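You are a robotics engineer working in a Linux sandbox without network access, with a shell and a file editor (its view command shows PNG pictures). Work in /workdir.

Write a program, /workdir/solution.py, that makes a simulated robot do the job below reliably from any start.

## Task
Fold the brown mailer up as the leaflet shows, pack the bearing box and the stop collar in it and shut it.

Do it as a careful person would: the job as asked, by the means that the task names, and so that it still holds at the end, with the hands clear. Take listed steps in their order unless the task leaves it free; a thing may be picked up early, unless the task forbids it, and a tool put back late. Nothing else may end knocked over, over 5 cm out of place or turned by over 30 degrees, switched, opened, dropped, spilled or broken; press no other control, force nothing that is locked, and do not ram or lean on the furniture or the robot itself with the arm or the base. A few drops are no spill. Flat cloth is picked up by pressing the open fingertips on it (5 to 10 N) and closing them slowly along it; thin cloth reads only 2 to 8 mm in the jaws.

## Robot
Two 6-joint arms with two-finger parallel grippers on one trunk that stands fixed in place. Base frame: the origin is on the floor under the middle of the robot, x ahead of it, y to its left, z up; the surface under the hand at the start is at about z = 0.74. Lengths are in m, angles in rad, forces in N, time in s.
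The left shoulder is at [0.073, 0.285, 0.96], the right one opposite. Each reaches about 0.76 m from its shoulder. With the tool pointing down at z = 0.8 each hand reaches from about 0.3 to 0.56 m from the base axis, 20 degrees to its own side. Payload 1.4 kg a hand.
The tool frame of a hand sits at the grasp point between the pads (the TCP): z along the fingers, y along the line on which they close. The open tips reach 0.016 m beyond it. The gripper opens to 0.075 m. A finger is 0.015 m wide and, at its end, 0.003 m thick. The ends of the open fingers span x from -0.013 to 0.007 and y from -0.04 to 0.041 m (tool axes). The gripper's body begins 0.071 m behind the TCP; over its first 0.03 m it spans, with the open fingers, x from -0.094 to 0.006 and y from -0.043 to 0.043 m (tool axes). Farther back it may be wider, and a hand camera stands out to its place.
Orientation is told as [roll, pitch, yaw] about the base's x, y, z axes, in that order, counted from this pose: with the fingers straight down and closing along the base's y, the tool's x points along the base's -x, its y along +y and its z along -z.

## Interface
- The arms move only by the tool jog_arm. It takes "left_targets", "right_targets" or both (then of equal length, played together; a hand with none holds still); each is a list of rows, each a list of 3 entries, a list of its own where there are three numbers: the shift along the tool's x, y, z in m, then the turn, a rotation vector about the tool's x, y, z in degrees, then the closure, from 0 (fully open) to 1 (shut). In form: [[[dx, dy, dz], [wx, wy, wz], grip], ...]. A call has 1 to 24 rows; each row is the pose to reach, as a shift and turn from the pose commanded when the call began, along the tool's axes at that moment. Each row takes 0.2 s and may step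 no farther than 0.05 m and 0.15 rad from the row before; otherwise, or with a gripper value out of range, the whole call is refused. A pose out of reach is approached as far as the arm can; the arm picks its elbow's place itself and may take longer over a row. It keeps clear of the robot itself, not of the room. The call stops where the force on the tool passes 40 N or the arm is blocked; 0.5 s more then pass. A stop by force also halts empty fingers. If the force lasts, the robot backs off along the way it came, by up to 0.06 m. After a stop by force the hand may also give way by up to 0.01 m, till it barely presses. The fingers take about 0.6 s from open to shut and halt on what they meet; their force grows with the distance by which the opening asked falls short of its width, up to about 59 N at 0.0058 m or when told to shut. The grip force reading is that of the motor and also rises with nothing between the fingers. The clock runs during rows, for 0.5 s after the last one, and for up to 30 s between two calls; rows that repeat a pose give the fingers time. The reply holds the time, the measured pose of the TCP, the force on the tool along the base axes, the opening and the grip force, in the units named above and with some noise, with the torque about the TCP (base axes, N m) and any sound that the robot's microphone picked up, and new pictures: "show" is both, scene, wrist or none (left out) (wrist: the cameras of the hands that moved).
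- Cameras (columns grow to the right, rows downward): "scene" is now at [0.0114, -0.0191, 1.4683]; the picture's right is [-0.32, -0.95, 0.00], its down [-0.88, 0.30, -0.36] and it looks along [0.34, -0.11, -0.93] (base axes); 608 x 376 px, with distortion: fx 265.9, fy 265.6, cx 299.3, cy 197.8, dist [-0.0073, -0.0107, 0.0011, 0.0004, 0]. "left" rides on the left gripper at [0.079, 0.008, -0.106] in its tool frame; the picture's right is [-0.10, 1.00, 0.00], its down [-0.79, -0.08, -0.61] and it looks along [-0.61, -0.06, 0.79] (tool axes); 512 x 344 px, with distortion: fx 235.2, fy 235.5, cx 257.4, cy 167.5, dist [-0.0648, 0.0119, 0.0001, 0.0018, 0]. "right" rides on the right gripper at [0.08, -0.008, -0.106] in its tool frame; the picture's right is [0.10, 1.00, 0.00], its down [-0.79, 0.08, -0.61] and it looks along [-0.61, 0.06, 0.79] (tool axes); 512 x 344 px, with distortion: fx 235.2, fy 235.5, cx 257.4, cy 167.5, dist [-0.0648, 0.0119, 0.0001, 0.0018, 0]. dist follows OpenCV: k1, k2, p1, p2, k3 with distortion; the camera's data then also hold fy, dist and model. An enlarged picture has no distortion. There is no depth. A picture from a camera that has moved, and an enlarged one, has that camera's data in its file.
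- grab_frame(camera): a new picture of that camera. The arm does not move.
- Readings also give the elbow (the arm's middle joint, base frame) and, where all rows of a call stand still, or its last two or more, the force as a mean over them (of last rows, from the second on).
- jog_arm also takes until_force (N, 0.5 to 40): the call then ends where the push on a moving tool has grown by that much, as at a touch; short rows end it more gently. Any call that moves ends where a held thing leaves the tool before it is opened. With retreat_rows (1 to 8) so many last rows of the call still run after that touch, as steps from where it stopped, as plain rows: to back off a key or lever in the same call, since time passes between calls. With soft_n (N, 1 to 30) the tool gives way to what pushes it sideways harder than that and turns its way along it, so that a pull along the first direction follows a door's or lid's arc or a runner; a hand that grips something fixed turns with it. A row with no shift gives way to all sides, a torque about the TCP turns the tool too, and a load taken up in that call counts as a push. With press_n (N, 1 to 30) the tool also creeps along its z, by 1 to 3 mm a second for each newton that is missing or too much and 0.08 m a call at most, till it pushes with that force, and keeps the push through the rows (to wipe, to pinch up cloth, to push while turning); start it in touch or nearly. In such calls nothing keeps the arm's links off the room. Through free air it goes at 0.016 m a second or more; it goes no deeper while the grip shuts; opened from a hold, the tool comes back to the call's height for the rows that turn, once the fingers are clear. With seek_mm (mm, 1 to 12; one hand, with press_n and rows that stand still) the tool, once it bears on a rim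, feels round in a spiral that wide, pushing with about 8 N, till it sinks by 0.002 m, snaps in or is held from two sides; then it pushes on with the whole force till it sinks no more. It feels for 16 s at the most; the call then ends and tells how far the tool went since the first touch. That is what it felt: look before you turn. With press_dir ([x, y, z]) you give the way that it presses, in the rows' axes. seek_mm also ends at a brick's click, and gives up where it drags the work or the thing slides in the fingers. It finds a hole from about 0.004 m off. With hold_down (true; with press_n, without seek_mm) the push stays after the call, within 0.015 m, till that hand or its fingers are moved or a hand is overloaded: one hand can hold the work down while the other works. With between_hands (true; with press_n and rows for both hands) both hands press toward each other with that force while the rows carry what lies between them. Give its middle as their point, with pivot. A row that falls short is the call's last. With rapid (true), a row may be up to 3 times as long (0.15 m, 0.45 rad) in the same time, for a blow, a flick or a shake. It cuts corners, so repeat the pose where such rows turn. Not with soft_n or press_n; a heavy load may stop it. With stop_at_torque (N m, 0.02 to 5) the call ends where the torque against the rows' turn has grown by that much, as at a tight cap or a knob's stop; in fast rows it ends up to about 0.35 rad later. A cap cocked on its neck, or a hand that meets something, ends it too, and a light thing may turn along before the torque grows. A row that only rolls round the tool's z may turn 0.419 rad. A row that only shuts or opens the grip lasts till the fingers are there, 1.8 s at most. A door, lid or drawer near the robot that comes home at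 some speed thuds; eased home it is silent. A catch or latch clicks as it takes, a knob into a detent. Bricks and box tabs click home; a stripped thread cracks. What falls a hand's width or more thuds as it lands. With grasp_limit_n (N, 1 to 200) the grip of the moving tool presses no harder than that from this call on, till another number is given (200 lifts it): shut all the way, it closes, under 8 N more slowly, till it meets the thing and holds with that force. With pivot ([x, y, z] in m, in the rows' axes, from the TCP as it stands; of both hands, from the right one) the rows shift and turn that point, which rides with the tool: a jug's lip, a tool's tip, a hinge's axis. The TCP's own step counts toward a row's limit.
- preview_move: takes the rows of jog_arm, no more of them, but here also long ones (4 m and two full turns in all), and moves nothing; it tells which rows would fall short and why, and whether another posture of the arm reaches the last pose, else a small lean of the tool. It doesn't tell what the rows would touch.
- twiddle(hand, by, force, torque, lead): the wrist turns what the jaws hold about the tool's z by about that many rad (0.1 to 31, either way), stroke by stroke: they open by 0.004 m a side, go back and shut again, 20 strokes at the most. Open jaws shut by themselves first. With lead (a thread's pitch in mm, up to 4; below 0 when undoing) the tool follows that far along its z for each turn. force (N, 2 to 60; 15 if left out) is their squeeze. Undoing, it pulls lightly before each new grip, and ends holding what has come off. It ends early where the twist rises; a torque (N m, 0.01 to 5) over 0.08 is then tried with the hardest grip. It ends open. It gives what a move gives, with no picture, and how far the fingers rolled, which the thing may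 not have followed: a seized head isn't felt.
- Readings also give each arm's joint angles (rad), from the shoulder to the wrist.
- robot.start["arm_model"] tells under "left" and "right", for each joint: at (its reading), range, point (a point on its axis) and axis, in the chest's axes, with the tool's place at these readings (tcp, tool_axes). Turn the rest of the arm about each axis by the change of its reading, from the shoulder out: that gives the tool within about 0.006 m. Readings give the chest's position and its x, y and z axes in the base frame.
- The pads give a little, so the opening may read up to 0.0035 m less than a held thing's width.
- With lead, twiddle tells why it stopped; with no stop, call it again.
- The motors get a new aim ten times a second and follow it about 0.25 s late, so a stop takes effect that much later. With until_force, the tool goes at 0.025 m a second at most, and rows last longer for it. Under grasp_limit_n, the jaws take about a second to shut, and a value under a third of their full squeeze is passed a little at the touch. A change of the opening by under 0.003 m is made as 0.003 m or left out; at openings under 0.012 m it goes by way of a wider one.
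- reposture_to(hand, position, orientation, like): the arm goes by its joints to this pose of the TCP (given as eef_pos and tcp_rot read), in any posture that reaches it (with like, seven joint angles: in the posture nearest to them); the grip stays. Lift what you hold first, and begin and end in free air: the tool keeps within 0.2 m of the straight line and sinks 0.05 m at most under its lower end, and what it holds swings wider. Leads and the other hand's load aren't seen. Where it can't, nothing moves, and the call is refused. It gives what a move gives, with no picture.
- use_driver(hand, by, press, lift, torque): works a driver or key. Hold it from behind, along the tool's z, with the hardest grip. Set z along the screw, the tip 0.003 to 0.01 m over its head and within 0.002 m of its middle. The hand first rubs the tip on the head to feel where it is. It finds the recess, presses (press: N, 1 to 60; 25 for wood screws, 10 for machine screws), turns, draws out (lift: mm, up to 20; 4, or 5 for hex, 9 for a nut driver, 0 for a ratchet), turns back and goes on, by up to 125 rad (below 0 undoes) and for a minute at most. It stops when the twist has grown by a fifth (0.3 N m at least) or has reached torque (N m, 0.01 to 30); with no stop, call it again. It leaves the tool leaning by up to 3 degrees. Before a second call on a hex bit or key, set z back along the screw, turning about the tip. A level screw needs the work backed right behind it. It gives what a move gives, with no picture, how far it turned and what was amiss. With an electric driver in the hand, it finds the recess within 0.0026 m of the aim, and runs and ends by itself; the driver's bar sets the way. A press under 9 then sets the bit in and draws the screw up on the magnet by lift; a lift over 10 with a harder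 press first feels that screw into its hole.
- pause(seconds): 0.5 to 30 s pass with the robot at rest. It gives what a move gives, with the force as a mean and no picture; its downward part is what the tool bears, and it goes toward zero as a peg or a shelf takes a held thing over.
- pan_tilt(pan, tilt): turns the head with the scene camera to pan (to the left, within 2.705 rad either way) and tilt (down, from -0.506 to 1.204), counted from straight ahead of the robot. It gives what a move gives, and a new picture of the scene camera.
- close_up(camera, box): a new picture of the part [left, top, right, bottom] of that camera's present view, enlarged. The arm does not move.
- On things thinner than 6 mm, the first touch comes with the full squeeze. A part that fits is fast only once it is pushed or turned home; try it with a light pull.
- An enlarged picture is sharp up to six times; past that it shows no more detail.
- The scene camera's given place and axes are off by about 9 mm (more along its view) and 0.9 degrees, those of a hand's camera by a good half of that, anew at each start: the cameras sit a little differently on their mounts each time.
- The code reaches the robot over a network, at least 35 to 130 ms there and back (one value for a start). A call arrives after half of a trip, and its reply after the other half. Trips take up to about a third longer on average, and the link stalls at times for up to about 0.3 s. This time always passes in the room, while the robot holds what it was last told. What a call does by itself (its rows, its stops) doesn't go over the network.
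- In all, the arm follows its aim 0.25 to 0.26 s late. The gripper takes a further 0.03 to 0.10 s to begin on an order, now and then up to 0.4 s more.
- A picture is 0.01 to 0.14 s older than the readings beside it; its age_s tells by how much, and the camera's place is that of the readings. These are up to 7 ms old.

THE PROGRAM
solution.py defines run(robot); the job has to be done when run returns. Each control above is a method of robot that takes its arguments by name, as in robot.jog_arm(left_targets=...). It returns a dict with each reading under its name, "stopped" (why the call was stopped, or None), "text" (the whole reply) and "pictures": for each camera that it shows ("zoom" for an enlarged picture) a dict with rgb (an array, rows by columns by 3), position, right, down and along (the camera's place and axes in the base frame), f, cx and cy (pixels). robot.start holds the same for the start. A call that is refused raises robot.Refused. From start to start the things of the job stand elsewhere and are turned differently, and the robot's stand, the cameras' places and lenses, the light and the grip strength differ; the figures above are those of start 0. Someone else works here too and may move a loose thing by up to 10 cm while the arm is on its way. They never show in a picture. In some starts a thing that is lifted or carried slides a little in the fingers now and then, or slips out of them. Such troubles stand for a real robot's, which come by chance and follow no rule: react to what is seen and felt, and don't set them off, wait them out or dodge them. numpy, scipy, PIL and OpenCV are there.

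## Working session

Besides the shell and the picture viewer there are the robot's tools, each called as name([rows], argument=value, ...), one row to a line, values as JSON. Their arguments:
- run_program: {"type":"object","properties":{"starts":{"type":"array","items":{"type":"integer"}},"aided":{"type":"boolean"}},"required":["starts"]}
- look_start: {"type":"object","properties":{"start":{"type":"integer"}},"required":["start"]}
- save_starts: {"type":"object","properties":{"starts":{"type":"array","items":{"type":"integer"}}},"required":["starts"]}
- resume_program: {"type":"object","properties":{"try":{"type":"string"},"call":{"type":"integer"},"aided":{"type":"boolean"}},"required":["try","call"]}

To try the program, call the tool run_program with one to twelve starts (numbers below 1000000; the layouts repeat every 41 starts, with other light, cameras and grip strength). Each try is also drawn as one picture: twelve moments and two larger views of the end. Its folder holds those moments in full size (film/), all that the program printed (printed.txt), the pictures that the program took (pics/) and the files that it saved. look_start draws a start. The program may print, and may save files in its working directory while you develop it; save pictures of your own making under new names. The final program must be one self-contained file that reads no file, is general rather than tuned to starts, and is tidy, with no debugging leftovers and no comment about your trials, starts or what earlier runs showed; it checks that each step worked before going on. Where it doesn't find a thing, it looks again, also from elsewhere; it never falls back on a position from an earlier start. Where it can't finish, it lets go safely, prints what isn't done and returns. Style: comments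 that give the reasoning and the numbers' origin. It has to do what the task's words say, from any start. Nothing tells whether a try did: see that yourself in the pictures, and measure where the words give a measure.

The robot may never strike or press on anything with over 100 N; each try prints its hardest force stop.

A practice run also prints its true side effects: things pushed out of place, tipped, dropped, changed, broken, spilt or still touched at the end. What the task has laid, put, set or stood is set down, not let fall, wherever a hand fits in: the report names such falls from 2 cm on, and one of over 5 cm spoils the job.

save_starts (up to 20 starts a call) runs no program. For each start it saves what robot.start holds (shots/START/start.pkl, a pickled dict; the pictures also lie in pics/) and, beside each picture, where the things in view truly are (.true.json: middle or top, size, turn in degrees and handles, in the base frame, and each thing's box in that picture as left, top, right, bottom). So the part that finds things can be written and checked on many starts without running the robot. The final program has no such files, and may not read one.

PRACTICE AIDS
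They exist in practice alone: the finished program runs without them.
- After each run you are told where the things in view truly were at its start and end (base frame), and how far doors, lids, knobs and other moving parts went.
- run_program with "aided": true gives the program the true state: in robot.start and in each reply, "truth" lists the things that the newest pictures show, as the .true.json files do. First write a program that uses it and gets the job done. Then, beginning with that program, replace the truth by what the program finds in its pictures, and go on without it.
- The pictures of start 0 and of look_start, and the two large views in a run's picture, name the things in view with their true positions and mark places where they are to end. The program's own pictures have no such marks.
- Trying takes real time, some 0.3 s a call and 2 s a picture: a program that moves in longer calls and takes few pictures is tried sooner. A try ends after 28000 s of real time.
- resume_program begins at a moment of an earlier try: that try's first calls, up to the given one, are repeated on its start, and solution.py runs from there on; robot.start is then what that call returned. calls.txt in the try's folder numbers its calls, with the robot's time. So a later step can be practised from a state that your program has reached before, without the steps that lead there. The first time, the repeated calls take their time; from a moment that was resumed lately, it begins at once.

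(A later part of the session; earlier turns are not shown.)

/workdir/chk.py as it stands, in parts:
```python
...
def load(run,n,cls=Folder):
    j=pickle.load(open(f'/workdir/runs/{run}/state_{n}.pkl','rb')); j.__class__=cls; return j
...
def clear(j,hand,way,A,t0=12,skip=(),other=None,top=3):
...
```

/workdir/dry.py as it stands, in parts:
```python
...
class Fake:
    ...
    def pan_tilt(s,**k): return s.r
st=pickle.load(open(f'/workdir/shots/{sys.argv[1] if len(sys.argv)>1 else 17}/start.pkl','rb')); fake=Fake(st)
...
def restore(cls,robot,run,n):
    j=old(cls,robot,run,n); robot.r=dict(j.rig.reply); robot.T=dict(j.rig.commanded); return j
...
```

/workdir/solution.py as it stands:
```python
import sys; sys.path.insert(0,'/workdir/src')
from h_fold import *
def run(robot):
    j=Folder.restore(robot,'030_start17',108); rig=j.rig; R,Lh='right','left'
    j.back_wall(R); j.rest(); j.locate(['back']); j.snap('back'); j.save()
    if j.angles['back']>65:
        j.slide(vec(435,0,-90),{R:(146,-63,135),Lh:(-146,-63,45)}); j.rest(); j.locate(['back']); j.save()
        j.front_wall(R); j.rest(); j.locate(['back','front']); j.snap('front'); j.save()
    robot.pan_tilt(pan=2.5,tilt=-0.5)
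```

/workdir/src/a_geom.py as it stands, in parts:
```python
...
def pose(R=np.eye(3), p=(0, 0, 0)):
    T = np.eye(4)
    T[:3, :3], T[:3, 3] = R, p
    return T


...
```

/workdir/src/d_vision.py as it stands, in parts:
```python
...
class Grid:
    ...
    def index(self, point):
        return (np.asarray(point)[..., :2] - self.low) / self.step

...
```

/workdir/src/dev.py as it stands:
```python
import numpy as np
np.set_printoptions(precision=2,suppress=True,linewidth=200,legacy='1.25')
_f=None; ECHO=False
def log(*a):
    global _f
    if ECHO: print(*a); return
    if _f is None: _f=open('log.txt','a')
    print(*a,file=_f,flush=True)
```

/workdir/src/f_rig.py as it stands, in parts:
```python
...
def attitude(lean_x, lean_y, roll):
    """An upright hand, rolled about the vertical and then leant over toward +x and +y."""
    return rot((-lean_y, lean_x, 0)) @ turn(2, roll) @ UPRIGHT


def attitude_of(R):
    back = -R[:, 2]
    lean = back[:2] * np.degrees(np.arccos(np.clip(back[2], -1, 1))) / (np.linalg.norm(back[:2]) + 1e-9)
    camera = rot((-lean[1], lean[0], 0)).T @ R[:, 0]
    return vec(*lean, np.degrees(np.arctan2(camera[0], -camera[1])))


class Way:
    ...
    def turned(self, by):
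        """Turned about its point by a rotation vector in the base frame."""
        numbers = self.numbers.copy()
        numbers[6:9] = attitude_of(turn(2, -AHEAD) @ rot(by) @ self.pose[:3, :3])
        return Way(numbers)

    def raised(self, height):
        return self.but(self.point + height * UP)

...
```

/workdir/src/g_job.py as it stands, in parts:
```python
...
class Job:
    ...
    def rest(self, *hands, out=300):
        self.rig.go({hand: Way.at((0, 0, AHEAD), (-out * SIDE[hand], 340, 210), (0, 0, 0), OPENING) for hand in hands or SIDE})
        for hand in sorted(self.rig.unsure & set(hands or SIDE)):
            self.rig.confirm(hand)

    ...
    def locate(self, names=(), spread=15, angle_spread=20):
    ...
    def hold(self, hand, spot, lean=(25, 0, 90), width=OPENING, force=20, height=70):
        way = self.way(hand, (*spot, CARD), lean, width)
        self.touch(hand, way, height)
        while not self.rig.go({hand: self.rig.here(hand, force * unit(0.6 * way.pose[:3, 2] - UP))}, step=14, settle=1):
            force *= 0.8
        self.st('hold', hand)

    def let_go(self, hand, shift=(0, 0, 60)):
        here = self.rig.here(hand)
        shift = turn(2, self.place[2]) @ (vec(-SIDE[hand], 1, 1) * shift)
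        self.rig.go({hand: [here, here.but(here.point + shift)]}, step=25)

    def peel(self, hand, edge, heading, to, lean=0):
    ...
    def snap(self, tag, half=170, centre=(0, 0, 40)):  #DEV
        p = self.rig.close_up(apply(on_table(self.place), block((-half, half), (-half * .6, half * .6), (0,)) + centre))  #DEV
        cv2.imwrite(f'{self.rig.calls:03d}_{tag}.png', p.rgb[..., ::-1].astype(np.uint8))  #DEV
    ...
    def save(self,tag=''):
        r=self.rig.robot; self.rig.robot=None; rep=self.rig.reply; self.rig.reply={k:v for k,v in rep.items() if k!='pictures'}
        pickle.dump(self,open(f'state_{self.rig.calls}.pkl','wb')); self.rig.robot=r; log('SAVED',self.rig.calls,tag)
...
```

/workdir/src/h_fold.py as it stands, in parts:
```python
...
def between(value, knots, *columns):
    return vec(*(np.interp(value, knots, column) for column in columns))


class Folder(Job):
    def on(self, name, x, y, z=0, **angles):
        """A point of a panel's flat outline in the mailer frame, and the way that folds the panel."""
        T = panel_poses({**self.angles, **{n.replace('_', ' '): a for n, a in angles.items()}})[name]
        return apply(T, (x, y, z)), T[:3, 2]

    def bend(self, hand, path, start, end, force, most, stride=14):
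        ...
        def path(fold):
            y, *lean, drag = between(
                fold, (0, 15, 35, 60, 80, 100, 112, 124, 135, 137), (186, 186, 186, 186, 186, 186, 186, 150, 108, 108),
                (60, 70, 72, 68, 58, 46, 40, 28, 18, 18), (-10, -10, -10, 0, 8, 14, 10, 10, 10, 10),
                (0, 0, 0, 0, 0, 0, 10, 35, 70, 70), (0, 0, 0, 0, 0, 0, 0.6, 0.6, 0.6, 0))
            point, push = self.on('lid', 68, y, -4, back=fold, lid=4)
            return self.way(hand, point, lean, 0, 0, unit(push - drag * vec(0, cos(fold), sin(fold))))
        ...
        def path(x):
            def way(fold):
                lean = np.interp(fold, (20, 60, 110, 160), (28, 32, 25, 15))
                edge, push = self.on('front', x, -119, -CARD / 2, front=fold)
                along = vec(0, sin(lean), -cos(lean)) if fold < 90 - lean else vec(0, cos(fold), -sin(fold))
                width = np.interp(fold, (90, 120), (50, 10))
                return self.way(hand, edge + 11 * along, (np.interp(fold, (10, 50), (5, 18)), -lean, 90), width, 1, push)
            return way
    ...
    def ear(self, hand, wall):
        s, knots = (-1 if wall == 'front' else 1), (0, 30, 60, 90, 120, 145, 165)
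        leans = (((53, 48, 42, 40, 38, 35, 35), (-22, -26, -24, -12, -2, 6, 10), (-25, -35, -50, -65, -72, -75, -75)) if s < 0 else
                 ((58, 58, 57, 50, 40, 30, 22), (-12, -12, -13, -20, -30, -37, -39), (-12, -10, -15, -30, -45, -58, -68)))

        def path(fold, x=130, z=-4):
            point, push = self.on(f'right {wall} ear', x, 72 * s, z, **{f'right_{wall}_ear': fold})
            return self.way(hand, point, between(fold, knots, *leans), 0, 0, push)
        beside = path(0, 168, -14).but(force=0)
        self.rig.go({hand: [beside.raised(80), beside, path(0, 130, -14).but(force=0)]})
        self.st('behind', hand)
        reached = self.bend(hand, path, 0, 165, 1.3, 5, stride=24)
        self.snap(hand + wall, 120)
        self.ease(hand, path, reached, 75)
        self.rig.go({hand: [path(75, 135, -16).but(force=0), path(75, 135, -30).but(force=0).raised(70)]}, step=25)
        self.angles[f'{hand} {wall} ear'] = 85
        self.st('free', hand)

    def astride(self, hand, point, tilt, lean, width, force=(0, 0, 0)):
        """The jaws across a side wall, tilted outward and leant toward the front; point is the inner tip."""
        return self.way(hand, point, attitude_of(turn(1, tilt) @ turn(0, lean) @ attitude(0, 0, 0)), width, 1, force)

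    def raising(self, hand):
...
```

```bash
cd /workdir; X='cop' ./rr 70 | cut -c1-170; ./vv 2 0.9
```

```text
/workdir/runs/045_start17/
120 214s hold l [-11.2 -9.6 6.2] e[4 0 0] F[-2.1 -0.2 20.3] w0.0 | RLW=15 M[341, -57, 741] -95.0
NEAR 121 {'table right': 10}
121 217s under r [73.3 194.6 10] e[7 9 2] F[4.5 -0.4 -0.8] w0.0 | BW=4 lid=2 RLW=48 M[343, -55, 741] -92.0
122 219s bend 18 f2.0 r [73.3 181.6 43.3] e[5 5 -7] F[1.7 2.4 -2.6] w0.0 | BW=20 lid=7 RLW=39 M[343, -55, 741] -92.0
123 220s bend 30 f3.2 r [73.4 168.5 67.3] e[5 2 -3] F[2.7 2 -3.3] w0.0 | BW=33 lid=7 RLW=35 M[344, -55, 741] -92.0
124 221s bend 43 f3.8 r [74 147.8 88.5] e[6 -1 -4] F[2.2 1.9 -2.9] w0.0 | BW=48 lid=7 RLW=29 M[344, -55, 741] -92.0
125 222s bend 58 f4.0 r [74.6 120.3 105.5] e[7 -6 -5] F[2.5 -0.9 -1.6] w0.0 | BW=63 lid=6 RLW=22 M[344, -55, 741] -92.0
126 224s bend 73 f3.6 r [77 91.2 119.8] e[9 -5 -5] F[3.4 1.6 -0.7] w0.0 | BW=78 lid=6 RLW=22 M[344, -55, 741] -92.0
127 225s bend 90 f3.1 r [69.6 56.5 127.3] e[2 -6 -4] F[0.6 2.1 -0.1] w0.0 | BW=95 lid=6 RLW=22 M[344, -55, 741] -92.0
128 227s bend 96 f2.3 r [69.3 42.2 126.3] e[1 18 -1] F[0.9 4.1 1.4] w0.0 | BW=103 RLW=22 TF=-7 M[343, -55, 741] -92.0
129 228s bend 97 f4.4 r [69.4 40.9 125.7] e[1 16 -1] F[1 6.3 2.2] w0.0 | BW=105 lid=-3 RLW=22 TF=-10 M[343, -55, 741] -92.0
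134 239s hold l [-164.9 1.8 5.1] e[2 -1 -1] F[-6 2 26.4] w74.9 | BW=52 lid=1 RLW=22 TF=-1 M[343, -55, 742] -93.0
135 241s bend 60 f0.5 r [70.2 118.5 110.4] e[2 -2 -4] F[0.3 0.7 -0.9] w0.0 | BW=66 LOW=1 lid=1 RLW=22 TF=-1 M[343, -55, 745] -93.0 tilt 2
136 242s bend 71 f0.4 r [70.4 97 123.1] e[2 1 -2] F[1.1 1.6 -0.1] w0.0 | BW=77 LOW=1 LWT=1 lid=1 RLW=22 TF=-1 M[343, -55, 747] -93.0 tilt 2
137 243s bend 80 f0.7 r [69.7 78.5 128.5] e[2 7 -2] F[-0.2 2.9 -0.7] w0.0 | BW=85 LFE=1 LLW=-6 LOW=1 LWT=1 lid=2 RLW=22 TF=-1 M[342, -55, 748] -93.0 tilt 3
138 244s bend 90 f1.6 r [71.1 55.6 128] e[3 4 -3] F[0.5 3.2 -1.1] w0.0 | BW=94 LFE=1 LLW=-3 lid=3 RLW=22 ROW=1 TF=-1 M[341, -56, 742] -93.0
139 246s bend 103 f2.2 r [69.2 27.1 126] e[1 -2 -2] F[-0.2 2.3 0.3] w0.0 | BW=106 LFE=1 LLW=-3 lid=4 RLW=22 ROW=1 TF=-1 M[341, -56, 742] -93.0
140 247s bend 116 f1.8 r [70.5 8 108] e[2 3 -3] F[-0.1 1.9 1] w0.0 | BW=118 LFE=1 LLW=-3 lid=4 RLW=22 ROW=1 TF=-1 M[341, -56, 742] -93.0
141 249s bend 128 f1.7 r [68.8 15.3 65.7] e[1 5 1] F[0.1 -0.4 0.2] w0.0 | BW=127 LFE=1 LLW=-3 lid=4 RLW=22 M[341, -56, 742] -93.0
142 250s bend 132 f2.0 r [66.2 12.9 49.6] e[-2 -7 11] F[0.7 -0.1 5.5] w0.0 | BW=138 LBE=-3 LFE=1 LLW=-3 lid=4 RBE=-3 RLW=22 M[341, -56, 742] -93.0
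143 251s bend 132 f2.6 r [65.5 13.2 48.2] e[-3 -5 12] F[-0 1.4 5.8] w0.0 | BW=139 LBE=-6 LFE=1 LLW=-3 lid=4 RBE=-6 RLW=22 M[341, -56, 742] -93.0
144 252s bend 132 f3.6 r [64.8 12.5 46.6] e[-3 -5 10] F[-0.3 2.1 6.4] w0.0 | BW=141 LBE=-8 LFE=1 LLW=-3 lid=4 RBE=-8 RLW=22 M[341, -56, 741] -93.0
145 253s bend 132 f4.4 r [64.6 11.8 45.8] e[-3 -6 9] F[-1.3 2.2 6.7] w0.0 | BW=142 LBE=-11 LFE=1 LLW=-3 lid=4 RBE=-11 RLW=22 M[341, -56, 741] -93.0
146 254s bend 133 f5.0 r [65.5 10.2 44.7] e[-2 -8 8] F[-1.1 2.1 6.8] w0.0 | BW=143 LBE=-14 LFE=1 LLW=-3 lid=4 RBE=-14 RLW=22 M[341, -56, 742] -93.0
147 255s bend 132 f5.4 r [66.2 8 43.9] e[-2 -10 7] F[-0.4 1.1 6.2] w0.0 | BW=144 LBE=-15 LFE=1 LLW=-3 lid=4 RBE=-15 RLW=22 M[341, -56, 742] -93.0
148 256s bend 133 f5.5 r [66 9.1 43.8] e[-2 -9 7] F[-0.1 1.9 6.8] w0.0 | BW=144 LBE=-16 LFE=1 LLW=-3 lid=4 RBE=-16 RLW=22 M[341, -56, 742] -93.0
149 257s bend 144 f5.7 r [66.6 8.4 43.2] e[-1 -10 7] F[0.3 1.9 6.9] w0.0 | BW=144 LBE=-17 LFE=1 LLW=-3 lid=4 RBE=-17 RLW=22 M[341, -56, 741] -93.0
151 260s crease 15 3.1 r [65.3 8.2 40.8] e[-1 -0 -3] F[-1.6 6.4 10.6] w0.0 | BW=148 LBE=-25 LFE=1 LLW=-3 lid=5 RBE=-25 RLW=22 M[341, -56, 741] -93.0
152 262s crease 21 8.9 r [66.5 3.5 36.3] e[1 -5 -4] F[-1.5 7.4 15.9] w0.0 | BW=151 LBE=-36 LLW=-3 lid=6 RBE=-36 RLW=22 M[341, -56, 741] -93.0
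153 264s crease 26 16.4 r [66.3 0.8 29.2] e[-0 -3 -7] F[-2.3 9.3 18.8] w0.0 | BW=158 LBE=-59 LLW=-3 lid=6 RBE=-59 RLW=22 M[341, -56, 741] -93.0
locate [345.8 -55.9 -92.5 89.2] moved [1.4 -3.7 2.5] 129 0.57 | BW=96 LLW=-3 lid=2 RBE=-38 RLW=22 TF=-1 M[341, -57, 742] -93.0
SAVED 160 
162 284s in l [-151.2 -73.1 -1.3] e[-5 -10 -0] F[-5.1 -1.5 2.4] w0.0 r [152.4 -73.2 -0.7] e[6 -10 0] F[5.2 -0.9 1.4] w0.0 | LBE=-38 RBE=-38 RLW=22 M[342, -59, 742] -93.0
163 287s slid l [-157.5 -57.3 -0.6] e[-11 6 0] F[-5.2 -1.3 0.4] w0.0 r [144.2 -52.7 -0.3] e[-2 10 1] F[4.6 -1.6 0.6] w0.0 | LBE=-38 RBE=-38 RLW=22 M[449, 5, 741] -90.0
locate [451.9 3.1 -88.8 89.3] moved [16.9 3.1 1.2] 183 0.82 | LBE=-38 LLW=-3 RBE=-38 RLW=22 M[447, 2, 741] -89.0
SAVED 166 
REACH 174 right -1.2 [30 57 56 84 -30 -61]
REACH 175 right 1.3 [29 53 61 82 -27 -54]
locate [453.7 2.3 -88.5] moved [1.9 -0.9 0.3] 92 0.38 | LBE=-36 LLW=-3 RBE=-36 RLW=22 M[449, 1, 742] -89.0 tilt 1
179 320s hold l [-51.9 3.2 4.8] e[2 3 -0] F[-4.3 3.2 26.9] w54.9 | BW=80 FW=13 LBE=-36 LLW=-3 lid=-2 RBE=-36 M[449, 1, 741] -89.0
180 323s under r [57.9 -118.1 4.4] e[3 -2 1] F[1.1 -0.1 -0.3] w50.1 | BW=80 FW=13 LBE=-36 LLW=-3 lid=-2 M[449, 1, 741] -89.0
181 325s bend 22 f3.0 r [53.4 -111 14.5] e[-2 -1 1] F[-1.3 -2 -1.2] w50.2 | BW=80 FW=21 LBE=-36 LLW=-3 lid=-2 M[449, 1, 741] -89.0
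182 326s bend 33 f3.0 r [54.4 -105.5 25.2] e[-1 -3 -2] F[-0.2 -2.6 -2] w50.2 | BW=80 FW=34 LBE=-36 LLW=-3 lid=-2 M[449, 1, 741] -89.0
183 327s bend 44 f3.5 r [53.4 -97 34.7] e[-2 -2 -2] F[-0.9 -1.8 -2.8] w50.3 | BW=80 FW=45 LBE=-36 LLW=-3 lid=-2 M[449, 1, 741] -89.0
184 328s bend 57 f3.9 r [53.4 -85.6 43.8] e[-2 -0 -1] F[-0.6 -3 -1.3] w50.3 | BW=80 FW=58 LBE=-36 LLW=-3 lid=-2 M[449, 1, 741] -89.0
185 329s bend 69 f4.0 r [54.4 -76.5 48.5] e[-1 -2 -1] F[-0.2 -3 -2.7] w50.3 | BW=80 FW=70 LBE=-36 LLW=-3 lid=-2 M[449, 1, 741] -89.0
186 330s bend 81 f4.3 r [54 -65.8 52.2] e[-1 -2 -0] F[-0.6 -4.5 -1.8] w50.3 | BW=80 FW=83 LBE=-36 LLW=-3 RLW=22 M[449, 1, 741] -89.0
191 341s hold l [-166.2 0.7 2.9] e[2 -1 -3] F[-5.9 1.1 26.7] w74.7 | BW=80 FW=40 LBE=-36 LLW=-3 M[449, 0, 742] -89.0
193 343s bend 47 f1.0 r [-37.7 -94 36.1] e[-3 3 2] F[-2.1 0.3 -1.5] w50.1 | BW=80 FW=45 LBE=-36 LLW=-3 lid=-2 RLW=22 M[449, 0, 742] -89.0
194 344s bend 55 f0.5 r [-36.8 -86.9 42] e[-2 -4 -4] F[-1.5 -0.2 -1] w50.1 | BW=80 FW=53 LBE=-36 LLW=-3 LOW=-1 lid=-2 RLW=22 M[449, 0, 742] -89.0
195 345s bend 62 f1.3 r [-35.7 -81.2 45.5] e[-1 -5 -4] F[-0.6 -1.8 -1.1] w50.1 | BW=80 FW=61 LBE=-36 LLW=-3 LOW=-1 lid=-2 RLW=22 M[449, 0, 742] -89.0
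196 346s bend 73 f2.1 r [-35.6 -73.3 51.2] e[-1 -3 0] F[0.3 -2.1 -0.5] w50.2 | BW=80 FW=70 LBE=-36 LIW=1 LLW=-3 LOW=-2 LWT=1 lid=-2 RLW=22 M[449, 0, 744] -89.0
197 347s bend 79 f2.5 r [-34.7 -68.1 51] e[0 -7 -2] F[0.9 -4.4 -0.1] w50.2 | BW=80 FW=78 LBE=-36 LLW=-3 LOW=-2 lid=-2 RLW=22 M[450, 0, 742] -89.0
198 348s bend 89 f3.5 r [-33.6 -59 51.8] e[1 -4 -1] F[0.9 -4.9 0.4] w46.5 | BW=80 FW=87 LBE=-36 LLW=-3 LOW=-1 lid=-2 RLW=22 M[451, 0, 742] -89.0
199 350s bend 101 f4.1 r [-34 -48 50.9] e[1 -2 -1] F[-0.3 -3.6 0.2] w32.6 | BW=80 FW=100 LBE=-36 LLW=-3 LOW=-1 lid=-2 RLW=22 M[451, 0, 742] -89.0
200 352s bend 116 f4.2 r [-33.6 -35.2 49.3] e[1 1 0] F[0.4 -3.6 0.5] w16.6 | BW=80 FW=114 LBE=-36 LLW=-3 lid=-2 RLW=22 M[451, 0, 742] -88.0
201 353s bend 127 f4.1 r [-33.3 -24.7 45.9] e[2 -0 4] F[0.7 -3.8 3.5] w13.5 | BW=80 FW=124 LBE=-36 LLW=-3 lid=-2 RLW=22 M[451, 0, 742] -88.0
202 354s bend 136 f4.5 r [-33.6 -18.1 40.3] e[1 -1 5] F[0.6 -4.7 4.4] w8.7 | BW=80 FW=135 LBE=-36 LFE=-1 LLW=-3 lid=-2 RBE=-35 RFE=-1 M[451, 0, 742] -88.0
204 358s crease 15 4.1 r [-34.9 -11.5 38.1] e[0 2 -3] F[-1.4 -4.4 9.6] w9.9 | BW=80 FW=141 LBE=-36 LFE=-10 LLW=-3 lid=-2 RBE=-35 RFE=-10 M[451, 0, 741] -88.0
205 360s crease 21 9.1 r [-34.9 -8.9 33.9] e[0 3 -4] F[-1 -7.7 15.2] w9.9 | BW=80 FW=147 LBE=-36 LFE=-21 LLW=-3 lid=-2 RBE=-35 RFE=-21 M[451, 0, 741] -88.0
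206 362s crease 26 12.8 r [-34.7 -5.8 31.5] e[0 3 -2] F[-0.6 -10.1 20.4] w9.7 | BW=80 FW=150 LBE=-36 LFE=-32 LLW=-3 lid=-2 RBE=-35 RFE=-32 M[451, 0, 741] -88.0
locate [455.4 0.7 -87.8 80.4 91.4] moved [1.6 -1.6 0.7] 183 0.77 | LBE=-36 LFE=-19 LLW=-3 RBE=-35 RFE=-19 RLW=22 M[451, -1, 742] -88.0
SAVED 213 
28.04:45
```

View /workdir/v/m.png

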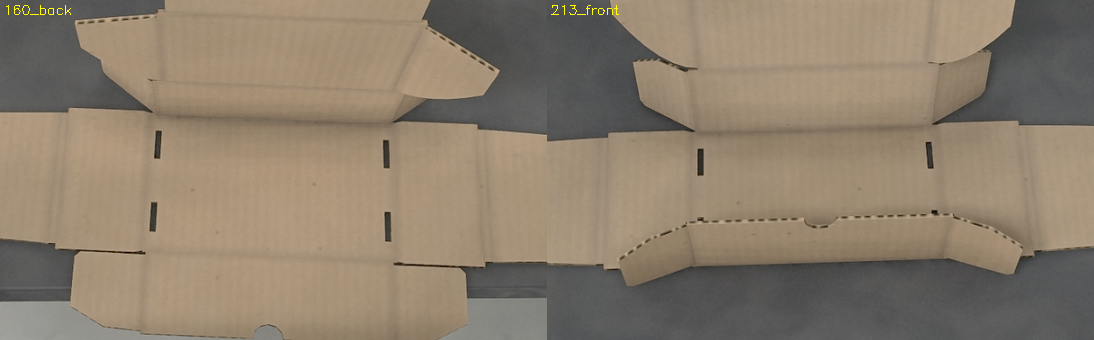

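```bash
cd /workdir; cat runs/034_start17/solution.py | head; cat > p4.py <<'E'
from chk import *
j=load('045_start17',213)
A={'back':88,'front':88,'right wing':22}
j.angles=dict(A)
for wall,hand in (('back','right'),('front','right')):
    s, knots = (-1 if wall == 'front' else 1), (-60,0, 30, 60, 90, 120, 145, 165)
    leans = (((53,53, 48, 42, 40, 38, 35, 35), (-22,-22, -26, -24, -12, -2, 6, 10), (-25,-25, -35, -50, -65, -72, -75, -75)) if s < 0 else
                 ((58,58, 58, 57, 50, 40, 30, 22), (-12,-12, -12, -13, -20, -30, -37, -39), (-12,-12, -10, -15, -30, -45, -58, -68)))
    for fold in (-50,-40,-30,-15,0,30,60,90,120,145,165):
        point, push = j.on(f'right {wall} ear', 130, 72 * s, -4, **{f'right_{wall}_ear': fold})
        w=j.way(hand, point, between(fold, knots, *leans), 0, 0, push)
        B={**A,f'right {wall} ear':fold,'right front ear' if s>0 else 'right back ear':-20 if s>0 else 85}
        print(wall,fold,clear(j,hand,w,B,t0=6))
# front peel clearance
for bw in (96,88):
  for tilt in (0,32):
    edge,heading,lean=vec(55,-119,0),-90,-18; out=vec(0,-1,0)
    level = rot(lean * out) @ attitude(0, 0, heading + 180)
    middle = edge + (4 - OPENING / 2) * out + (CARD / 2 + 6 * abs(sin(lean))) * UP
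    down = j.way('right', middle, attitude_of(rot(-2.5 * np.cross(out, UP)) @ level), OPENING)
    side=-1; hinge=np.cross(-side * down.pose[:3, 1], UP)
    w=Way.of(down.pose,75,side*37.5).turned(tilt*hinge)
    print('peel',bw,tilt,clear(j,'right',w,{'back':bw,'right wing':22},t0=30,skip=('base','front')))
E
python3 p4.py
```

```text
import sys; sys.path.insert(0,'/workdir/src')
from h_fold import *
def run(robot):
    j=Folder.restore(robot,'033_start17',193); rig=j.rig; R,Lh='right','left'; j.angles={'back':64,'front':74,'right wing':22}
    for h in (Lh,R):
        j.hold(OTHER[h],(175,0),(30,0,90),75,26,height=100)
        j.ear(h,'back'); j.ear(h,'front')
        j.let_go(OTHER[h],(20,0,100))
    j.rest(); j.locate(['back']); j.snap('end'); j.save(); robot.pan_tilt(pan=2.5,tilt=-0.5)
back -50 [113  90  16] [ 58 -12 -12] RBE=-1@13 RI=18@91 RT=30@49 | tab=16 ik=30
back -40 [118  86  16] [ 58 -12 -12] RBE=-1@7 RI=16@91 RO=27@7 | tab=16 ik=30
back -30 [123  80  16] [ 58 -12 -12] RBE=-1@12 RI=14@91 RO=22@6 | tab=17 ik=30
back -15 [128  71  16] [ 58 -12 -12] RBE=-0@12 RI=14@91 RO=15@6 | tab=17 ik=30
back 0 [130  61  17] [ 58 -12 -12] RBE=-1@10 RO=12@7 RI=14@91 | tab=17 ik=30
back 30 [127  41  18] [ 58 -12 -10] RBE=-1@13 RO=12@7 RI=15@91 | tab=18 ik=30
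back 60 [113  24  18] [ 57 -13 -15] RBE=-0@7 RO=13@6 RI=17@91 | tab=19 ik=31
back 90 [94 17 18] [ 50 -20 -30] RBE=-0@7 RO=13@6 base=14@6 | tab=20 ik=41
back 120 [73 20 18] [ 40 -30 -45] RBE=0@6 RW=4@101 base=13@7 | tab=27 ik=49
back 145 [60 31 18] [ 30 -37 -58] RBE=1@7 RW=1@106 RFE=9@111 | tab=31 ik=35
back 165 [52 43 17] [ 22 -39 -68] RW=-0@103 RBE=1@7 front=6@111 | tab=32 ik=26
front -50 [113 -90  16] [ 53 -22 -25] RFE=-0@17 RI=19@122 RO=25@27 | tab=18 ik=37
front -40 [118 -86  16] [ 53 -22 -25] RFE=-1@7 RI=20@122 RO=22@27 | tab=18 ik=37
front -30 [123 -80  16] [ 53 -22 -25] RFE=-1@7 RO=19@23 RT=21@34 | tab=19 ik=36
front -15 [128 -71  16] [ 53 -22 -25] RFE=-1@9 RO=14@6 RT=17@27 | tab=19 ik=36
front 0 [130 -61  17] [ 53 -22 -25] RFE=-0@9 RO=12@6 RT=17@23 | tab=19 ik=36
front 30 [127 -41  18] [ 48 -26 -35] RFE=0@10 RO=12@6 RT=18@27 | tab=20 ik=42
front 60 [113 -24  18] [ 42 -24 -50] RFE=-0@7 RO=12@6 RI=20@118 | tab=18 ik=49
front 90 [ 94 -17  18] [ 40 -12 -65] RFE=-0@6 RO=11@7 RI=12@129 | tab=15 ik=39
front 120 [ 73 -20  18] [ 38  -2 -72] RFE=-0@7 base=11@7 RO=14@17 | tab=21 ik=32
front 145 [ 60 -31  18] [ 35   6 -75] RFE=-0@6 RBE=10@61 base=11@6 | tab=25 ik=29
front 165 [ 52 -43  17] [ 35  10 -75] RFE=-1@7 front=3@61 base=11@6 | tab=24 ik=29
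peel 96 0 [ 55 -48   5] [18 -2 90] RFE=26@76 RO=37@31 | tab=-0 ik=63
peel 96 32 [ 55 -48   5] [19 28 85] tuck=-1@215 lid=-0@188 RW=1@183 | tab=37 ik=8
peel 88 0 [ 55 -48   5] [18 -2 90] RFE=26@76 RO=37@31 | tab=-0 ik=63
peel 88 32 [ 55 -48   5] [19 28 85] tuck=13@210 RW=20@199 lid=20@201 | tab=37 ik=8
```

```bash
cd /workdir; for r in 035 036 037; do sed -n '4,40p' runs/${r}_start17/solution.py; echo; done; tr -s ' ' < runs/037_start17/log.txt | cut -c1-190 | tail -22
```

```text
    j=Folder.restore(robot,'034_start17',246); rig=j.rig; R,Lh='right','left'; j.angles.update({'back':58,'front':64})
    j.peel(R,(225,-3),0,26,12,squeeze=11); j.st('peeled',R)
    p=j.raising(R); w=p(0).but(force=0)
    out=j.astride(R,(240,-8,2),52,8,0)
    rig.go({R:out.raised(60)})
    j.hold(Lh,(40,0),(27,0,90),44,20,height=110)
    rig.go({R:[out.raised(15),out,j.astride(R,(213,-8,2),52,8,0)]},step=20); j.st('under',R); j.snap('under',130,(120,0,30))
    j.bend(R,p,0,95,1.2,5,stride=14); j.snap('raised',130,(60,0,60)); j.save()
    p=j.rolling(R)
    j.bend(R,p,25,65,1.5,6,stride=14); j.snap('65',130,(60,0,60)); j.save()
    j.bend(R,p,65,120,2.5,9,stride=14); j.snap('120',130,(60,0,60))
    j.bend(R,p,120,178,2.5,9,stride=14); j.snap('180',130,(60,0,60))
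    robot.pan_tilt(pan=2.5,tilt=-0.5)

    j=Folder.restore(robot,'034_start17',246); rig=j.rig; R,Lh='right','left'; j.angles.update({'back':58,'front':64})
    j.peel(R,(223,-3),0,29,12,squeeze=11); j.st('peeled',R); log(j.place)
    p=j.raising(R); w=p(0).but(force=0)
    out=j.astride(R,(238,-8,2),52,8,0)
    rig.go({R:out.raised(60)})
    j.hold(Lh,(40,0),(27,0,90),44,20,height=110)
    rig.go({R:[out.raised(15),out,j.astride(R,(213,-8,2),52,8,0)]},step=20); j.st('under',R)
    j.bend(R,p,0,95,1.2,5,stride=14); j.snap('raised',130,(60,0,60)); j.save()
    p=j.rolling(R)
    j.bend(R,p,25,65,1.5,6,stride=14); j.snap('65',130,(60,0,60)); j.save()
    j.bend(R,p,65,120,2.5,9,stride=14); j.snap('120',130,(60,0,60))
    j.bend(R,p,120,178,2.5,9,stride=14); j.snap('180',130,(60,0,60))
    robot.pan_tilt(pan=2.5,tilt=-0.5)

    j=Folder.restore(robot,'036_start17',274); rig=j.rig; R,Lh='right','left'; j.place=j.place+vec(0,4.5,0)
    j.let_go(Lh,(35,0,100))
    W=lambda z,w,f=0: j.way(Lh,(70,0,z),(59,0,90),w,0,(0,0,-f))
    rig.go({Lh:[W(105,75),W(72,75)]},step=25); j.st('over',Lh); j.snap('over',130,(-40,0,60))
    for z,w,f in ((58,75,3),(56,66,5),(54,56,6),(52,46,6),(49,36,6),(47,30,6)):
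        rig.go({Lh:W(z,w,f)},step=8,settle=1); j.st('press',Lh)
    j.snap('pressed',130,(0,0,60)); j.save()
    p=j.rolling(R)
    j.bend(R,p,60,120,2.5,10,stride=14); j.snap('120',130,(60,0,60))
    j.bend(R,p,120,176,2.5,10,stride=14); j.snap('180',130,(60,0,60)); j.save()
    robot.pan_tilt(pan=2.5,tilt=-0.5)

287 480s bend 86 f2.8 r [ 51.2 -14.3 71.8] e[2. 6. 5.] F[ 1.5 -0.5 3.4] w50.7 | BW=70 FW=72 LBE=82 LFE=50 RBE=110 RFE=110 RIW=27 ROW=95 RWT=56 M[412, -19, 741] -93.0
288 481s bend 93 f3.5 r [ 51.2 -13.5 69. ] e[2. 6. 5.] F[-0.5 -0.2 3.1] w50.7 | BW=70 FW=72 LBE=82 LFE=50 RBE=110 RFE=110 RIW=32 ROW=95 RWT=58 M[412, -19, 741] -93.0
289 482s bend 99 f4.1 r [ 51.5 -14. 65.4] e[1. 6. 6.] F[-0.2 -0.4 3.7] w47.8 | BW=70 FW=72 LBE=82 LFE=49 RBE=110 RFE=109 RIW=42 ROW=95 RWT=55 M[412, -19, 741] -92.0
290 483s bend 106 f4.8 r [ 54.7 -11.9 61.7] e[3. 8. 6.] F[-0.2 0.5 5.5] w47.8 | BW=69 FW=72 LBE=82 LFE=49 RBE=107 RFE=106 RIW=59 ROW=95 RWT=48 M[412, -19, 741] -92.0
291 484s bend 114 f5.4 r [ 58.3 -12. 57.8] e[5. 8. 6.] F[-0.9 -0.4 5.9] w44.1 | BW=69 FW=72 LBE=82 LFE=48 RBE=104 RFE=104 RIW=76 ROW=94 RWT=43 M[412, -20, 741] -92.0
292 485s bend 119 f5.8 r [ 60.5 -12. 56. ] e[6. 8. 7.] F[-0.4 -0.3 7.1] w41.3 | BW=69 FW=72 LBE=81 LFE=47 RBE=104 RFE=103 RIW=82 ROW=94 RWT=40 M[412, -21, 741] -92.0
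294 487s bend 123 f2.5 r [ 57.9 -12.7 51.5] e[-0. 7. 8.] F[ 0.3 -0.8 4.6] w38.4 | BW=69 FW=72 LBE=80 LFE=46 RBE=102 RFE=102 RIW=85 ROW=94 RWT=39 M[412, -22, 741] -92.0
295 488s bend 125 f3.4 r [ 60.1 -12.2 50.8] e[1. 8. 9.] F[-0.5 -1.2 5.4] w35.6 | BW=69 FW=72 LBE=80 LFE=45 RBE=101 RFE=100 RIW=88 ROW=93 RWT=38 M[412, -23, 741] -92.0
296 489s bend 126 f4.2 r [ 61.3 -10.3 51. ] e[ 1. 10. 11.] F[-0.7 -0.2 6.8] w35.6 | BW=69 FW=72 LBE=80 LFE=44 RBE=100 RFE=100 RIW=91 ROW=93 RWT=36 M[412, -23, 741] -92.0
297 490s bend 127 f5.1 r [ 62.6 -10.4 50.7] e[ 2. 10. 11.] F[-1.1 -1.2 8.2] w35.7 | BW=69 FW=72 LBE=80 LFE=44 RBE=98 RFE=98 RIW=94 ROW=92 RWT=35 M[412, -23, 741] -92.0
298 491s bend 128 f5.9 r [ 64. -10. 50.7] e[ 3. 10. 11.] F[-1.6 -0.9 9.3] w35.7 | BW=69 FW=72 LBE=80 LFE=44 RBE=96 RFE=97 RIW=96 ROW=92 RWT=35 M[412, -23, 741] -92.0
299 492s bend 133 f6.7 r [ 66.4 -10.9 49.5] e[ 5. 9. 11.] F[-2.1 -1.9 9.6] w35.7 | BW=69 FW=73 LBE=80 LFE=44 RBE=95 RFE=95 RIW=98 ROW=91 RWT=34 M[412, -23, 741] -92.0
300 493s bend 140 f7.1 r [71.4 -9.8 49. ] e[ 7. 10. 13.] F[-0.9 -1.5 11.4] w30.4 | BW=69 FW=72 LBE=79 LFE=42 RBE=90 RFE=91 RIW=103 ROW=90 RWT=33 M[413, -26, 741] -92.0
301 494s bend 146 f7.2 r [ 74.1 -11. 48. ] e[ 6. 9. 15.] F[-2.3 -3.1 11.4] w28.7 | BW=69 FW=73 LBE=79 LFE=41 RBE=89 RFE=89 RIW=107 ROW=89 RWT=30 M[413, -26, 741] -92.0
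302 496s bend 152 f7.3 r [ 77.1 -10.1 47.5] e[ 6. 10. 16.] F[-1.3 -3. 11.8] w26.7 | BW=69 FW=73 LBE=79 LFE=41 RBE=89 RFE=90 RIW=111 ROW=90 RWT=29 M[413, -27, 741] -92.0
303 497s bend 155 f7.4 r [ 78.5 -10.9 47.5] e[ 3. 9. 18.] F[-2. -3.6 12.7] w25.7 | BW=69 FW=73 LBE=79 LFE=40 RBE=89 RFE=90 RIW=112 ROW=90 RWT=29 M[413, -27, 741] -92.0
304 498s bend 160 f7.5 r [80.9 -9.6 47.5] e[ 4. 10. 19.] F[-1.8 -2.8 11.2] w25.5 | BW=69 FW=73 LBE=79 LFE=40 RBE=89 RFE=90 RIW=113 ROW=90 RWT=29 M[413, -27, 741] -92.0
305 499s bend 166 f7.5 r [ 82.6 -10.8 46.8] e[ 2. 9. 19.] F[-1.3 -3.5 11.3] w25.4 | BW=70 FW=73 LBE=79 LFE=40 RBE=89 RFE=90 RIW=113 ROW=90 RWT=29 M[413, -27, 741] -92.0
306 500s bend 172 f7.4 r [ 85. -10.2 46.8] e[ 1. 10. 20.] F[-2. -3.4 11.5] w25.2 | BW=70 FW=73 LBE=79 LFE=39 RBE=89 RFE=90 RIW=113 ROW=90 RWT=29 M[413, -27, 741] -92.0
307 501s bend 172 f7.3 r [ 84.8 -10.3 46.6] e[ 1. 10. 20.] F[-1.9 -3.7 10.9] w25.1 | BW=70 FW=73 LBE=79 LFE=39 RBE=89 RFE=90 RIW=113 ROW=90 RWT=30 M[413, -27, 741] -92.0
308 502s bend 175 f7.2 r [ 85.8 -11. 46. ] e[ 2. 9. 19.] F[-0.9 -3.7 11. ] w25.1 | BW=70 FW=74 LBE=79 LFE=39 RBE=89 RFE=90 RIW=113 ROW=90 RWT=30 M[413, -27, 741] -92.0
SAVED 309 
```

```bash
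cd /workdir; python3 - <<'E'
p='src/h_fold.py'; s=open(p).read()
a=s.index("        def path(fold, x=130, z=-4):"); b=s.index("        self.snap(hand + wall, 120)")
s=s[:a]+'''        def path(fold, x=130, z=-4):
            point, push = self.on(f'right {wall} ear', x, 72 * s, z, **{f'right_{wall}_ear': fold})
            return self.way(hand, point, between(fold, knots, *leans), 0, 0, push)
        behind = self.way(hand, (118, 118 * s, 17), between(0, knots, *leans))
        self.rig.go({hand: [behind.raised(80), behind]})
        self.rig.go({hand: [path(-40, 126).but(force=0), path(-15).but(force=path(-15).force)]}, step=15)
        self.st('behind', hand)
        reached = self.bend(hand, path, -15, 165, 1.5, 5, stride=24)
'''+s[b:]
s=s.replace("        self.snap(hand + wall, 120)\n","")
open(p,'w').write(s)
E
cat > solution.py <<'E'
import sys; sys.path.insert(0,'/workdir/src')
from h_fold import *
def run(robot):
    j=Folder.restore(robot,'045_start17',213); rig=j.rig; R,Lh='right','left'; j.angles={'back':82,'front':85,'right wing':22}
    for h in (R,Lh):
        j.hold(OTHER[h],(175,0),(30,0,90),75,26,height=100)
        j.ear(h,'back'); j.ear(h,'front')
        j.let_go(OTHER[h],(20,0,100))
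    j.rest(); j.locate(); j.snap('ears'); j.save()
    j.peel(Lh,(223,-3),0,30,12); j.st('peeled',Lh)
    p=j.raising(Lh)
    out=j.astride(Lh,(238,-8,2),52,8,0)
    rig.go({Lh:out.raised(60)})
    j.hold(R,(40,0),(27,0,90),44,20,height=110); j.save()
    rig.go({Lh:[out.raised(15),out,j.astride(Lh,(213,-8,2),52,8,0)]},step=20); j.st('under',Lh)
    j.bend(Lh,p,0,95,1.2,5,stride=14); j.snap('raised',130,(-60,0,60)); j.save()
    robot.pan_tilt(pan=2.5,tilt=-0.5)
E
./dry.py 2>&1 | tail
```

```text
dry ok, t=511
```

resume_program(try="045_start17", call=213, aided=true)

```text
start 17: the program ran to its end; ended at 508 s after 81 calls; force stops 0; side effects: spares mailer is still touched; spares mailer left inner is still touched; picture: runs/046_start17/film.png
truly, at the start (base frame, m): brown mailer middle [0.416, -0.052, 0.741], turned -105.0 degrees; bearing box middle [0.534, 0.222, 0.749], turned 45.0 degrees; brown mailer inside top [0.42, -0.053, 0.743], turned -105.0 degrees; stop collar middle [0.528, -0.239, 0.748], turned 26.0 degrees; brown mailer right inner wall middle [0.367, -0.24, 0.742], turned to -0.0 degrees (shut 90.0, open 0.0); brown mailer right wall top middle [0.376, -0.207, 0.742], turned to -0.0 degrees (shut 90.0, open 0.0); brown mailer right outer wall middle [0.385, -0.173, 0.742], turned to 0.0 degrees (shut 90.0, open 0.0); brown mailer right front ear middle [0.303, -0.141, 0.742], turned to 0.0 degrees (shut 90.0, open 0.0); brown mailer left inner wall middle [0.465, 0.136, 0.742], turned to 0.0 degrees (shut 90.0, open 0.0)
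truly, at the end (base frame, m): brown mailer middle [0.452, 0.0, 0.741], turned -88.0 degrees; bearing box middle [0.431, 0.495, 0.749], turned 45.0 degrees; brown mailer inside top [0.456, 0.0, 0.743], turned -88.0 degrees; brown mailer left inner wall middle [0.449, 0.07, 0.836], turned to 17.5 degrees (shut 90.0, open 0.0); brown mailer left wall top middle [0.449, 0.089, 0.808], turned to 16.0 degrees (shut 90.0, open 0.0); brown mailer right back ear middle [0.495, -0.091, 0.777], turned to 84.5 degrees (shut 90.0, open 0.0); brown mailer right front ear middle [0.417, -0.093, 0.776], turned to 85.2 degrees (shut 90.0, open 0.0); brown mailer left outer wall middle [0.449, 0.092, 0.773], turned to 93.0 degrees (shut 90.0, open 0.0); brown mailer left front ear middle [0.411, 0.082, 0.775], turned to 106.5 degrees (shut 90.0, open 0.0); brown mailer right outer wall middle [0.456, -0.125, 0.742], turned to 0.0 degrees (shut 90.0, open 0.0); brown mailer back wall middle [0.516, 0.002, 0.772], turned to 74.9 degrees (shut 90.0, open 0.0); brown mailer left back ear middle [0.489, 0.087, 0.777], turned to 101.1 degrees (shut 90.0, open 0.0); brown mailer front wall middle [0.39, -0.002, 0.772], turned to 79.7 degrees (shut 90.0, open 0.0); brown mailer left lid wing middle [0.538, 0.108, 0.855], turned to -3.6 degrees (shut 90.0, open 0.0); brown mailer right lid wing middle [0.536, -0.101, 0.858], turned to 21.5 degrees (shut 90.0, open 0.0); brown mailer lid middle [0.54, 0.003, 0.855], turned to -1.4 degrees (shut 90.0, open 0.0)
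truly, parts that move: brown mailer right inner wall turns from 90 (shut) to 0 (open) degrees: -0 at the start, -0.2 to 0.4 on the way, 0.4 at the end; brown mailer right wall top turns from 90 (shut) to 0 (open) degrees: -0 at the start, -0.4 to -0 on the way, -0.4 at the end; brown mailer right outer wall turns from 90 (shut) to 0 (open) degrees: 0 at the start, 0 to 0.7 on the way, 0 at the end; brown mailer right front ear turns from 90 (shut) to 0 (open) degrees: 0 at the start, -42.4 to 164.3 on the way, 85.2 at the end; brown mailer left inner wall turns from 90 (shut) to 0 (open) degrees: 0 at the start, 0 to 18.6 on the way, 17.5 at the end; brown mailer right back ear turns from 90 (shut) to 0 (open) degrees: 0.1 at the start, -72.7 to 164.2 on the way, 84.5 at the end; brown mailer left wall top turns from 90 (shut) to 0 (open) degrees: 0.2 at the start, -0.5 to 16 on the way, 16 at the end; brown mailer right lid wing turns from 90 (shut) to 0 (open) degrees: 0 at the start, 0 to 47.6 on the way, 21.5 at the end
```

```bash
cd /workdir; X='cop' ./rr 80 | grep -v -E 'bend [0-9]{1,2} .*(LOW=-|ROW=-)' | sed -E 's/ (RLW|LLW|lid|TF)=-?[0-9]+//g' | awk '/behind|free|SAVED|locate|peeled|hold|under|STOP|NEAR|REACH/ || NR>52' | cut -c1-170; ./vv 2 0.9
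```

```text
216 381s hold l [-173.6 5.6 5.1] e[2 3 -0] F[-2.8 2.9 25.1] w74.7 | BW=80 FW=89 LBE=-36 LFE=-19 RFE=-19 M[451, -1, 742] -88.0
218 386s behind r [129.3 75 13.1] e[2 2 -2] F[-0.7 2.1 0.6] w0.0 | LBE=-36 LFE=-19 RBE=-7 RFE=-19 M[451, -1, 742] -88.0
228 399s free r [131 21.7 88] e[0 -2 -4] F[-0.6 -0.7 -0.5] w0.0 | LBE=-36 LFE=-19 RBE=85 RFE=-19 M[451, -1, 742] -88.0
230 402s behind r [128.4 -69 16.9] e[1 3 1] F[-0.7 -1.3 -0.8] w0.0 | FW=89 LBE=-36 LFE=-19 RBE=85 M[451, -1, 742] -88.0
240 414s free r [131.2 -24.1 86.1] e[1 -2 -4] F[0.2 0.1 -0.8] w0.0 | LBE=-36 LFE=-19 RBE=85 RFE=85 M[451, -1, 742] -88.0
244 426s hold r [174.7 3.3 7.6] e[-1 2 2] F[3.8 2 27.5] w74.9 | LBE=-36 LFE=-19 RBE=85 RFE=85 M[451, 0, 742] -88.0
246 431s behind l [-126.5 70.5 10.2] e[1 -2 -5] F[-0.1 2.3 -1.7] w0.0 | BW=82 LBE=5 LFE=-19 RBE=84 RFE=85 M[452, 0, 742] -88.0
256 444s free l [-129.6 21.7 86.7] e[1 -2 -5] F[0.1 1.4 -1.7] w0.0 | LBE=86 LFE=-19 RBE=84 RFE=85 M[452, 0, 742] -88.0
258 448s behind l [-128.2 -69.4 16.1] e[-1 3 0] F[-0.2 -0.4 0.7] w0.0 | FW=82 LBE=86 LFE=4 RBE=84 RFE=85 M[452, 0, 742] -88.0
268 461s free l [-130 -24.7 85.5] e[1 -2 -5] F[0.6 -0.6 -0.9] w0.0 | LBE=86 LFE=87 RBE=84 RFE=85 M[452, 0, 742] -88.0
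locate [456 1.3 -87.5] moved [0.6 0.7 0.3] 176 0.67 | LBE=86 LFE=87 RBE=84 RFE=85 M[452, 0, 742] -88.0
SAVED 272 
280 482s peeled l [-153.3 -4.1 61.5] e[-0 -1 -3] F[0.1 -0 0.3] w75.0 | BW=75 FW=80 LBE=86 LFE=87 LIW=3 RFE=85 M[452, 0, 742] -88.0
284 492s hold r [40.3 3.9 7.8] e[-1 2 2] F[2.8 0.5 20.4] w44.1 | BW=75 FW=80 LIW=3 RBE=84 RFE=85 M[452, 0, 741] -88.0
SAVED 284 
285 494s under l [-227.5 -4.7 0.6] e[-15 3 -1] F[-7.9 0.2 2] w0.0 | BW=75 FW=80 LIW=4 RBE=84 RFE=85 M[452, 0, 741] -88.0
289 500s bend 58 f1.3 l [-139.8 -7.9 105.6] e[1 0 2] F[-0.2 -0.1 -1.3] w13.8 | BW=75 FW=80 LBE=86 LFE=87 LIW=12 LOW=61 LWT=8 RBE=84 RFE=85 M[452, 0, 741] -88.0
290 501s bend 73 f1.1 l [-112 -8.8 109.4] e[1 -1 -1] F[-0.5 0 -0.5] w30.3 | BW=75 FW=80 LBE=86 LFE=87 LIW=11 LOW=76 LWT=8 RBE=84 RFE=85 M[452, 0, 741] -88.0
291 503s bend 87 f1.0 l [-85.2 -10.8 109.6] e[-0 -3 0] F[-1.2 -0.7 0.1] w46.7 | BW=75 FW=80 LBE=90 LFE=90 LIW=11 LOW=90 LWT=7 RBE=84 RFE=85 M[452, 0, 741] -88.0
292 505s bend 97 f1.0 l [-66.6 -8.6 105.7] e[-3 -1 2] F[-2.4 -0.9 1] w56.2 | BW=75 FW=80 LBE=101 LFE=106 LIW=18 LOW=93 LWT=16 RBE=84 RFE=85 M[452, 0, 741] -88.0
SAVED 293 
28.04:52
```

View /workdir/v/m.png

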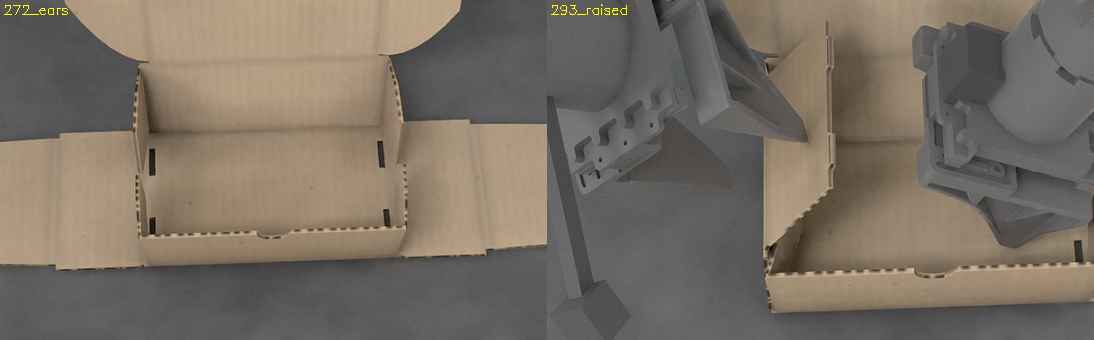

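```bash
cd /workdir; cat > p4.py <<'E'
from chk import *
j=load('045_start17',213)
for bw in (100,):
 for x,lean in ((55,-18),(70,-25),(75,-29),(75,-10)):
  for tilt in (0,20,24,28):
    edge,heading=vec(x,-119,0),-90; out=vec(0,-1,0)
    level = rot(lean * out) @ attitude(0, 0, heading + 180)
    middle = edge + (4 - OPENING / 2) * out + (CARD / 2 + 6 * abs(sin(lean))) * UP
    down = j.way('right', middle, attitude_of(rot(-2.5 * np.cross(out, UP)) @ level), OPENING)
    side=-1; hinge=np.cross(-side * down.pose[:3, 1], UP)
    w=Way.of(down.pose,75,side*37.5).turned(tilt*hinge)
    print('peel',x,lean,tilt,clear(j,'right',w,{'back':bw,'lid':2,'right wing':22,'right back ear':-40},t0=30,skip=('base','front','right front ear','right outer')))
E
python3 p4.py; grep -E 'cop' runs/045_start17/log.txt | tr -s ' ' | tail -5 | cut -c1-200
```

```text
peel 55 -18 0 [ 55 -48   5] [18 -2 90]  | tab=-0 ik=63
peel 55 -18 20 [ 55 -48   5] [18 17 87] tuck=6@210 lid=25@174 RW=25@168 | tab=27 ik=30
peel 55 -18 24 [ 55 -48   5] [18 21 87] tuck=-0@201 lid=13@185 RW=15@168 | tab=32 ik=23
peel 55 -18 28 [ 55 -48   5] [19 25 86] tuck=-1@214 lid=2@174 RW=5@168 | tab=37 ik=16
peel 70 -25 0 [ 70 -48   6] [25 -2 91]  | tab=-0 ik=59
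peel 70 -25 20 [ 70 -48   6] [25 16 86] tuck=16@210 RW=21@168 lid=24@126 | tab=27 ik=36
peel 70 -25 24 [ 70 -48   6] [26 20 85] tuck=10@212 RW=11@168 lid=14@171 | tab=32 ik=29
peel 70 -25 28 [ 70 -48   6] [26 24 84] tuck=3@198 RW=3@173 lid=4@171 | tab=37 ik=22
peel 75 -29 0 [ 75 -48   6] [29 -2 91]  | tab=-0 ik=57
peel 75 -29 20 [ 75 -48   6] [29 16 85] RW=21@152 lid=23@126 tuck=31@171 | tab=27 ik=39
peel 75 -29 24 [ 75 -48   6] [30 20 84] RW=11@154 lid=17@126 tuck=24@171 | tab=32 ik=32
peel 75 -29 28 [ 75 -48   6] [30 23 83] RW=2@171 lid=11@126 tuck=20@177 | tab=36 ik=25
peel 75 -10 0 [ 75 -48   4] [10 -2 90]  | tab=-0 ik=57
peel 75 -10 20 [ 75 -48   4] [10 17 88] tuck=7@210 lid=25@186 RW=26@168 | tab=26 ik=25
peel 75 -10 24 [ 75 -48   4] [10 21 88] tuck=-0@211 lid=12@186 RW=15@168 | tab=32 ik=18
peel 75 -10 28 [ 75 -48   4] [10 25 88] tuck=-1@214 lid=2@186 RW=5@168 | tab=37 ik=10
168 touch cop 43 F [-0.8 -0.3 -5.1] tips [ 55.1 -119.4 2.3] [ 55.5 -44.8 6.1] w74.7 g 0.0 | BW=88 LBE=-38 RBE=-38 RLW=22 M[447, 2, 741] -89.0
169 down cop 29 F [ -5.9 -4.9 -23.6] tips [ 56.4 -117.1 2.6] [ 56.6 -42.8 6.4] w74.4 g 0.2 | BW=88 LBE=-38 RBE=-38 RLW=22 M[447, 2, 741] -89.0
170 down cop 22 F [ -6.3 -3.7 -25. ] tips [ 56.7 -117.8 2.2] [ 57.1 -43.4 5.6] w74.4 g 0.0 | BW=88 LBE=-38 RBE=-38 RLW=22 M[447, 2, 741] -89.0
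171 closed cop -0 F [ -6.3 -1.6 -24.6] tips [ 56.8 -119.1 2.4] [ 57.2 -46.4 5.1] w72.8 g 7.7 | BW=88 LBE=-38 RBE=-38 RLW=22 M[447, 2, 741] -89.0
172 tilted cop -51 F [ -3.3 13.9 -18.1] tips [ 57.9 -112.2 42.2] [ 59.4 -53.6 8.2] w67.7 g 5.5 | BW=77 FW=36 LBE=-38 lid=-8 RBE=-38 RLW=22 M[447, 2, 742] -89.0 tilt 1
```

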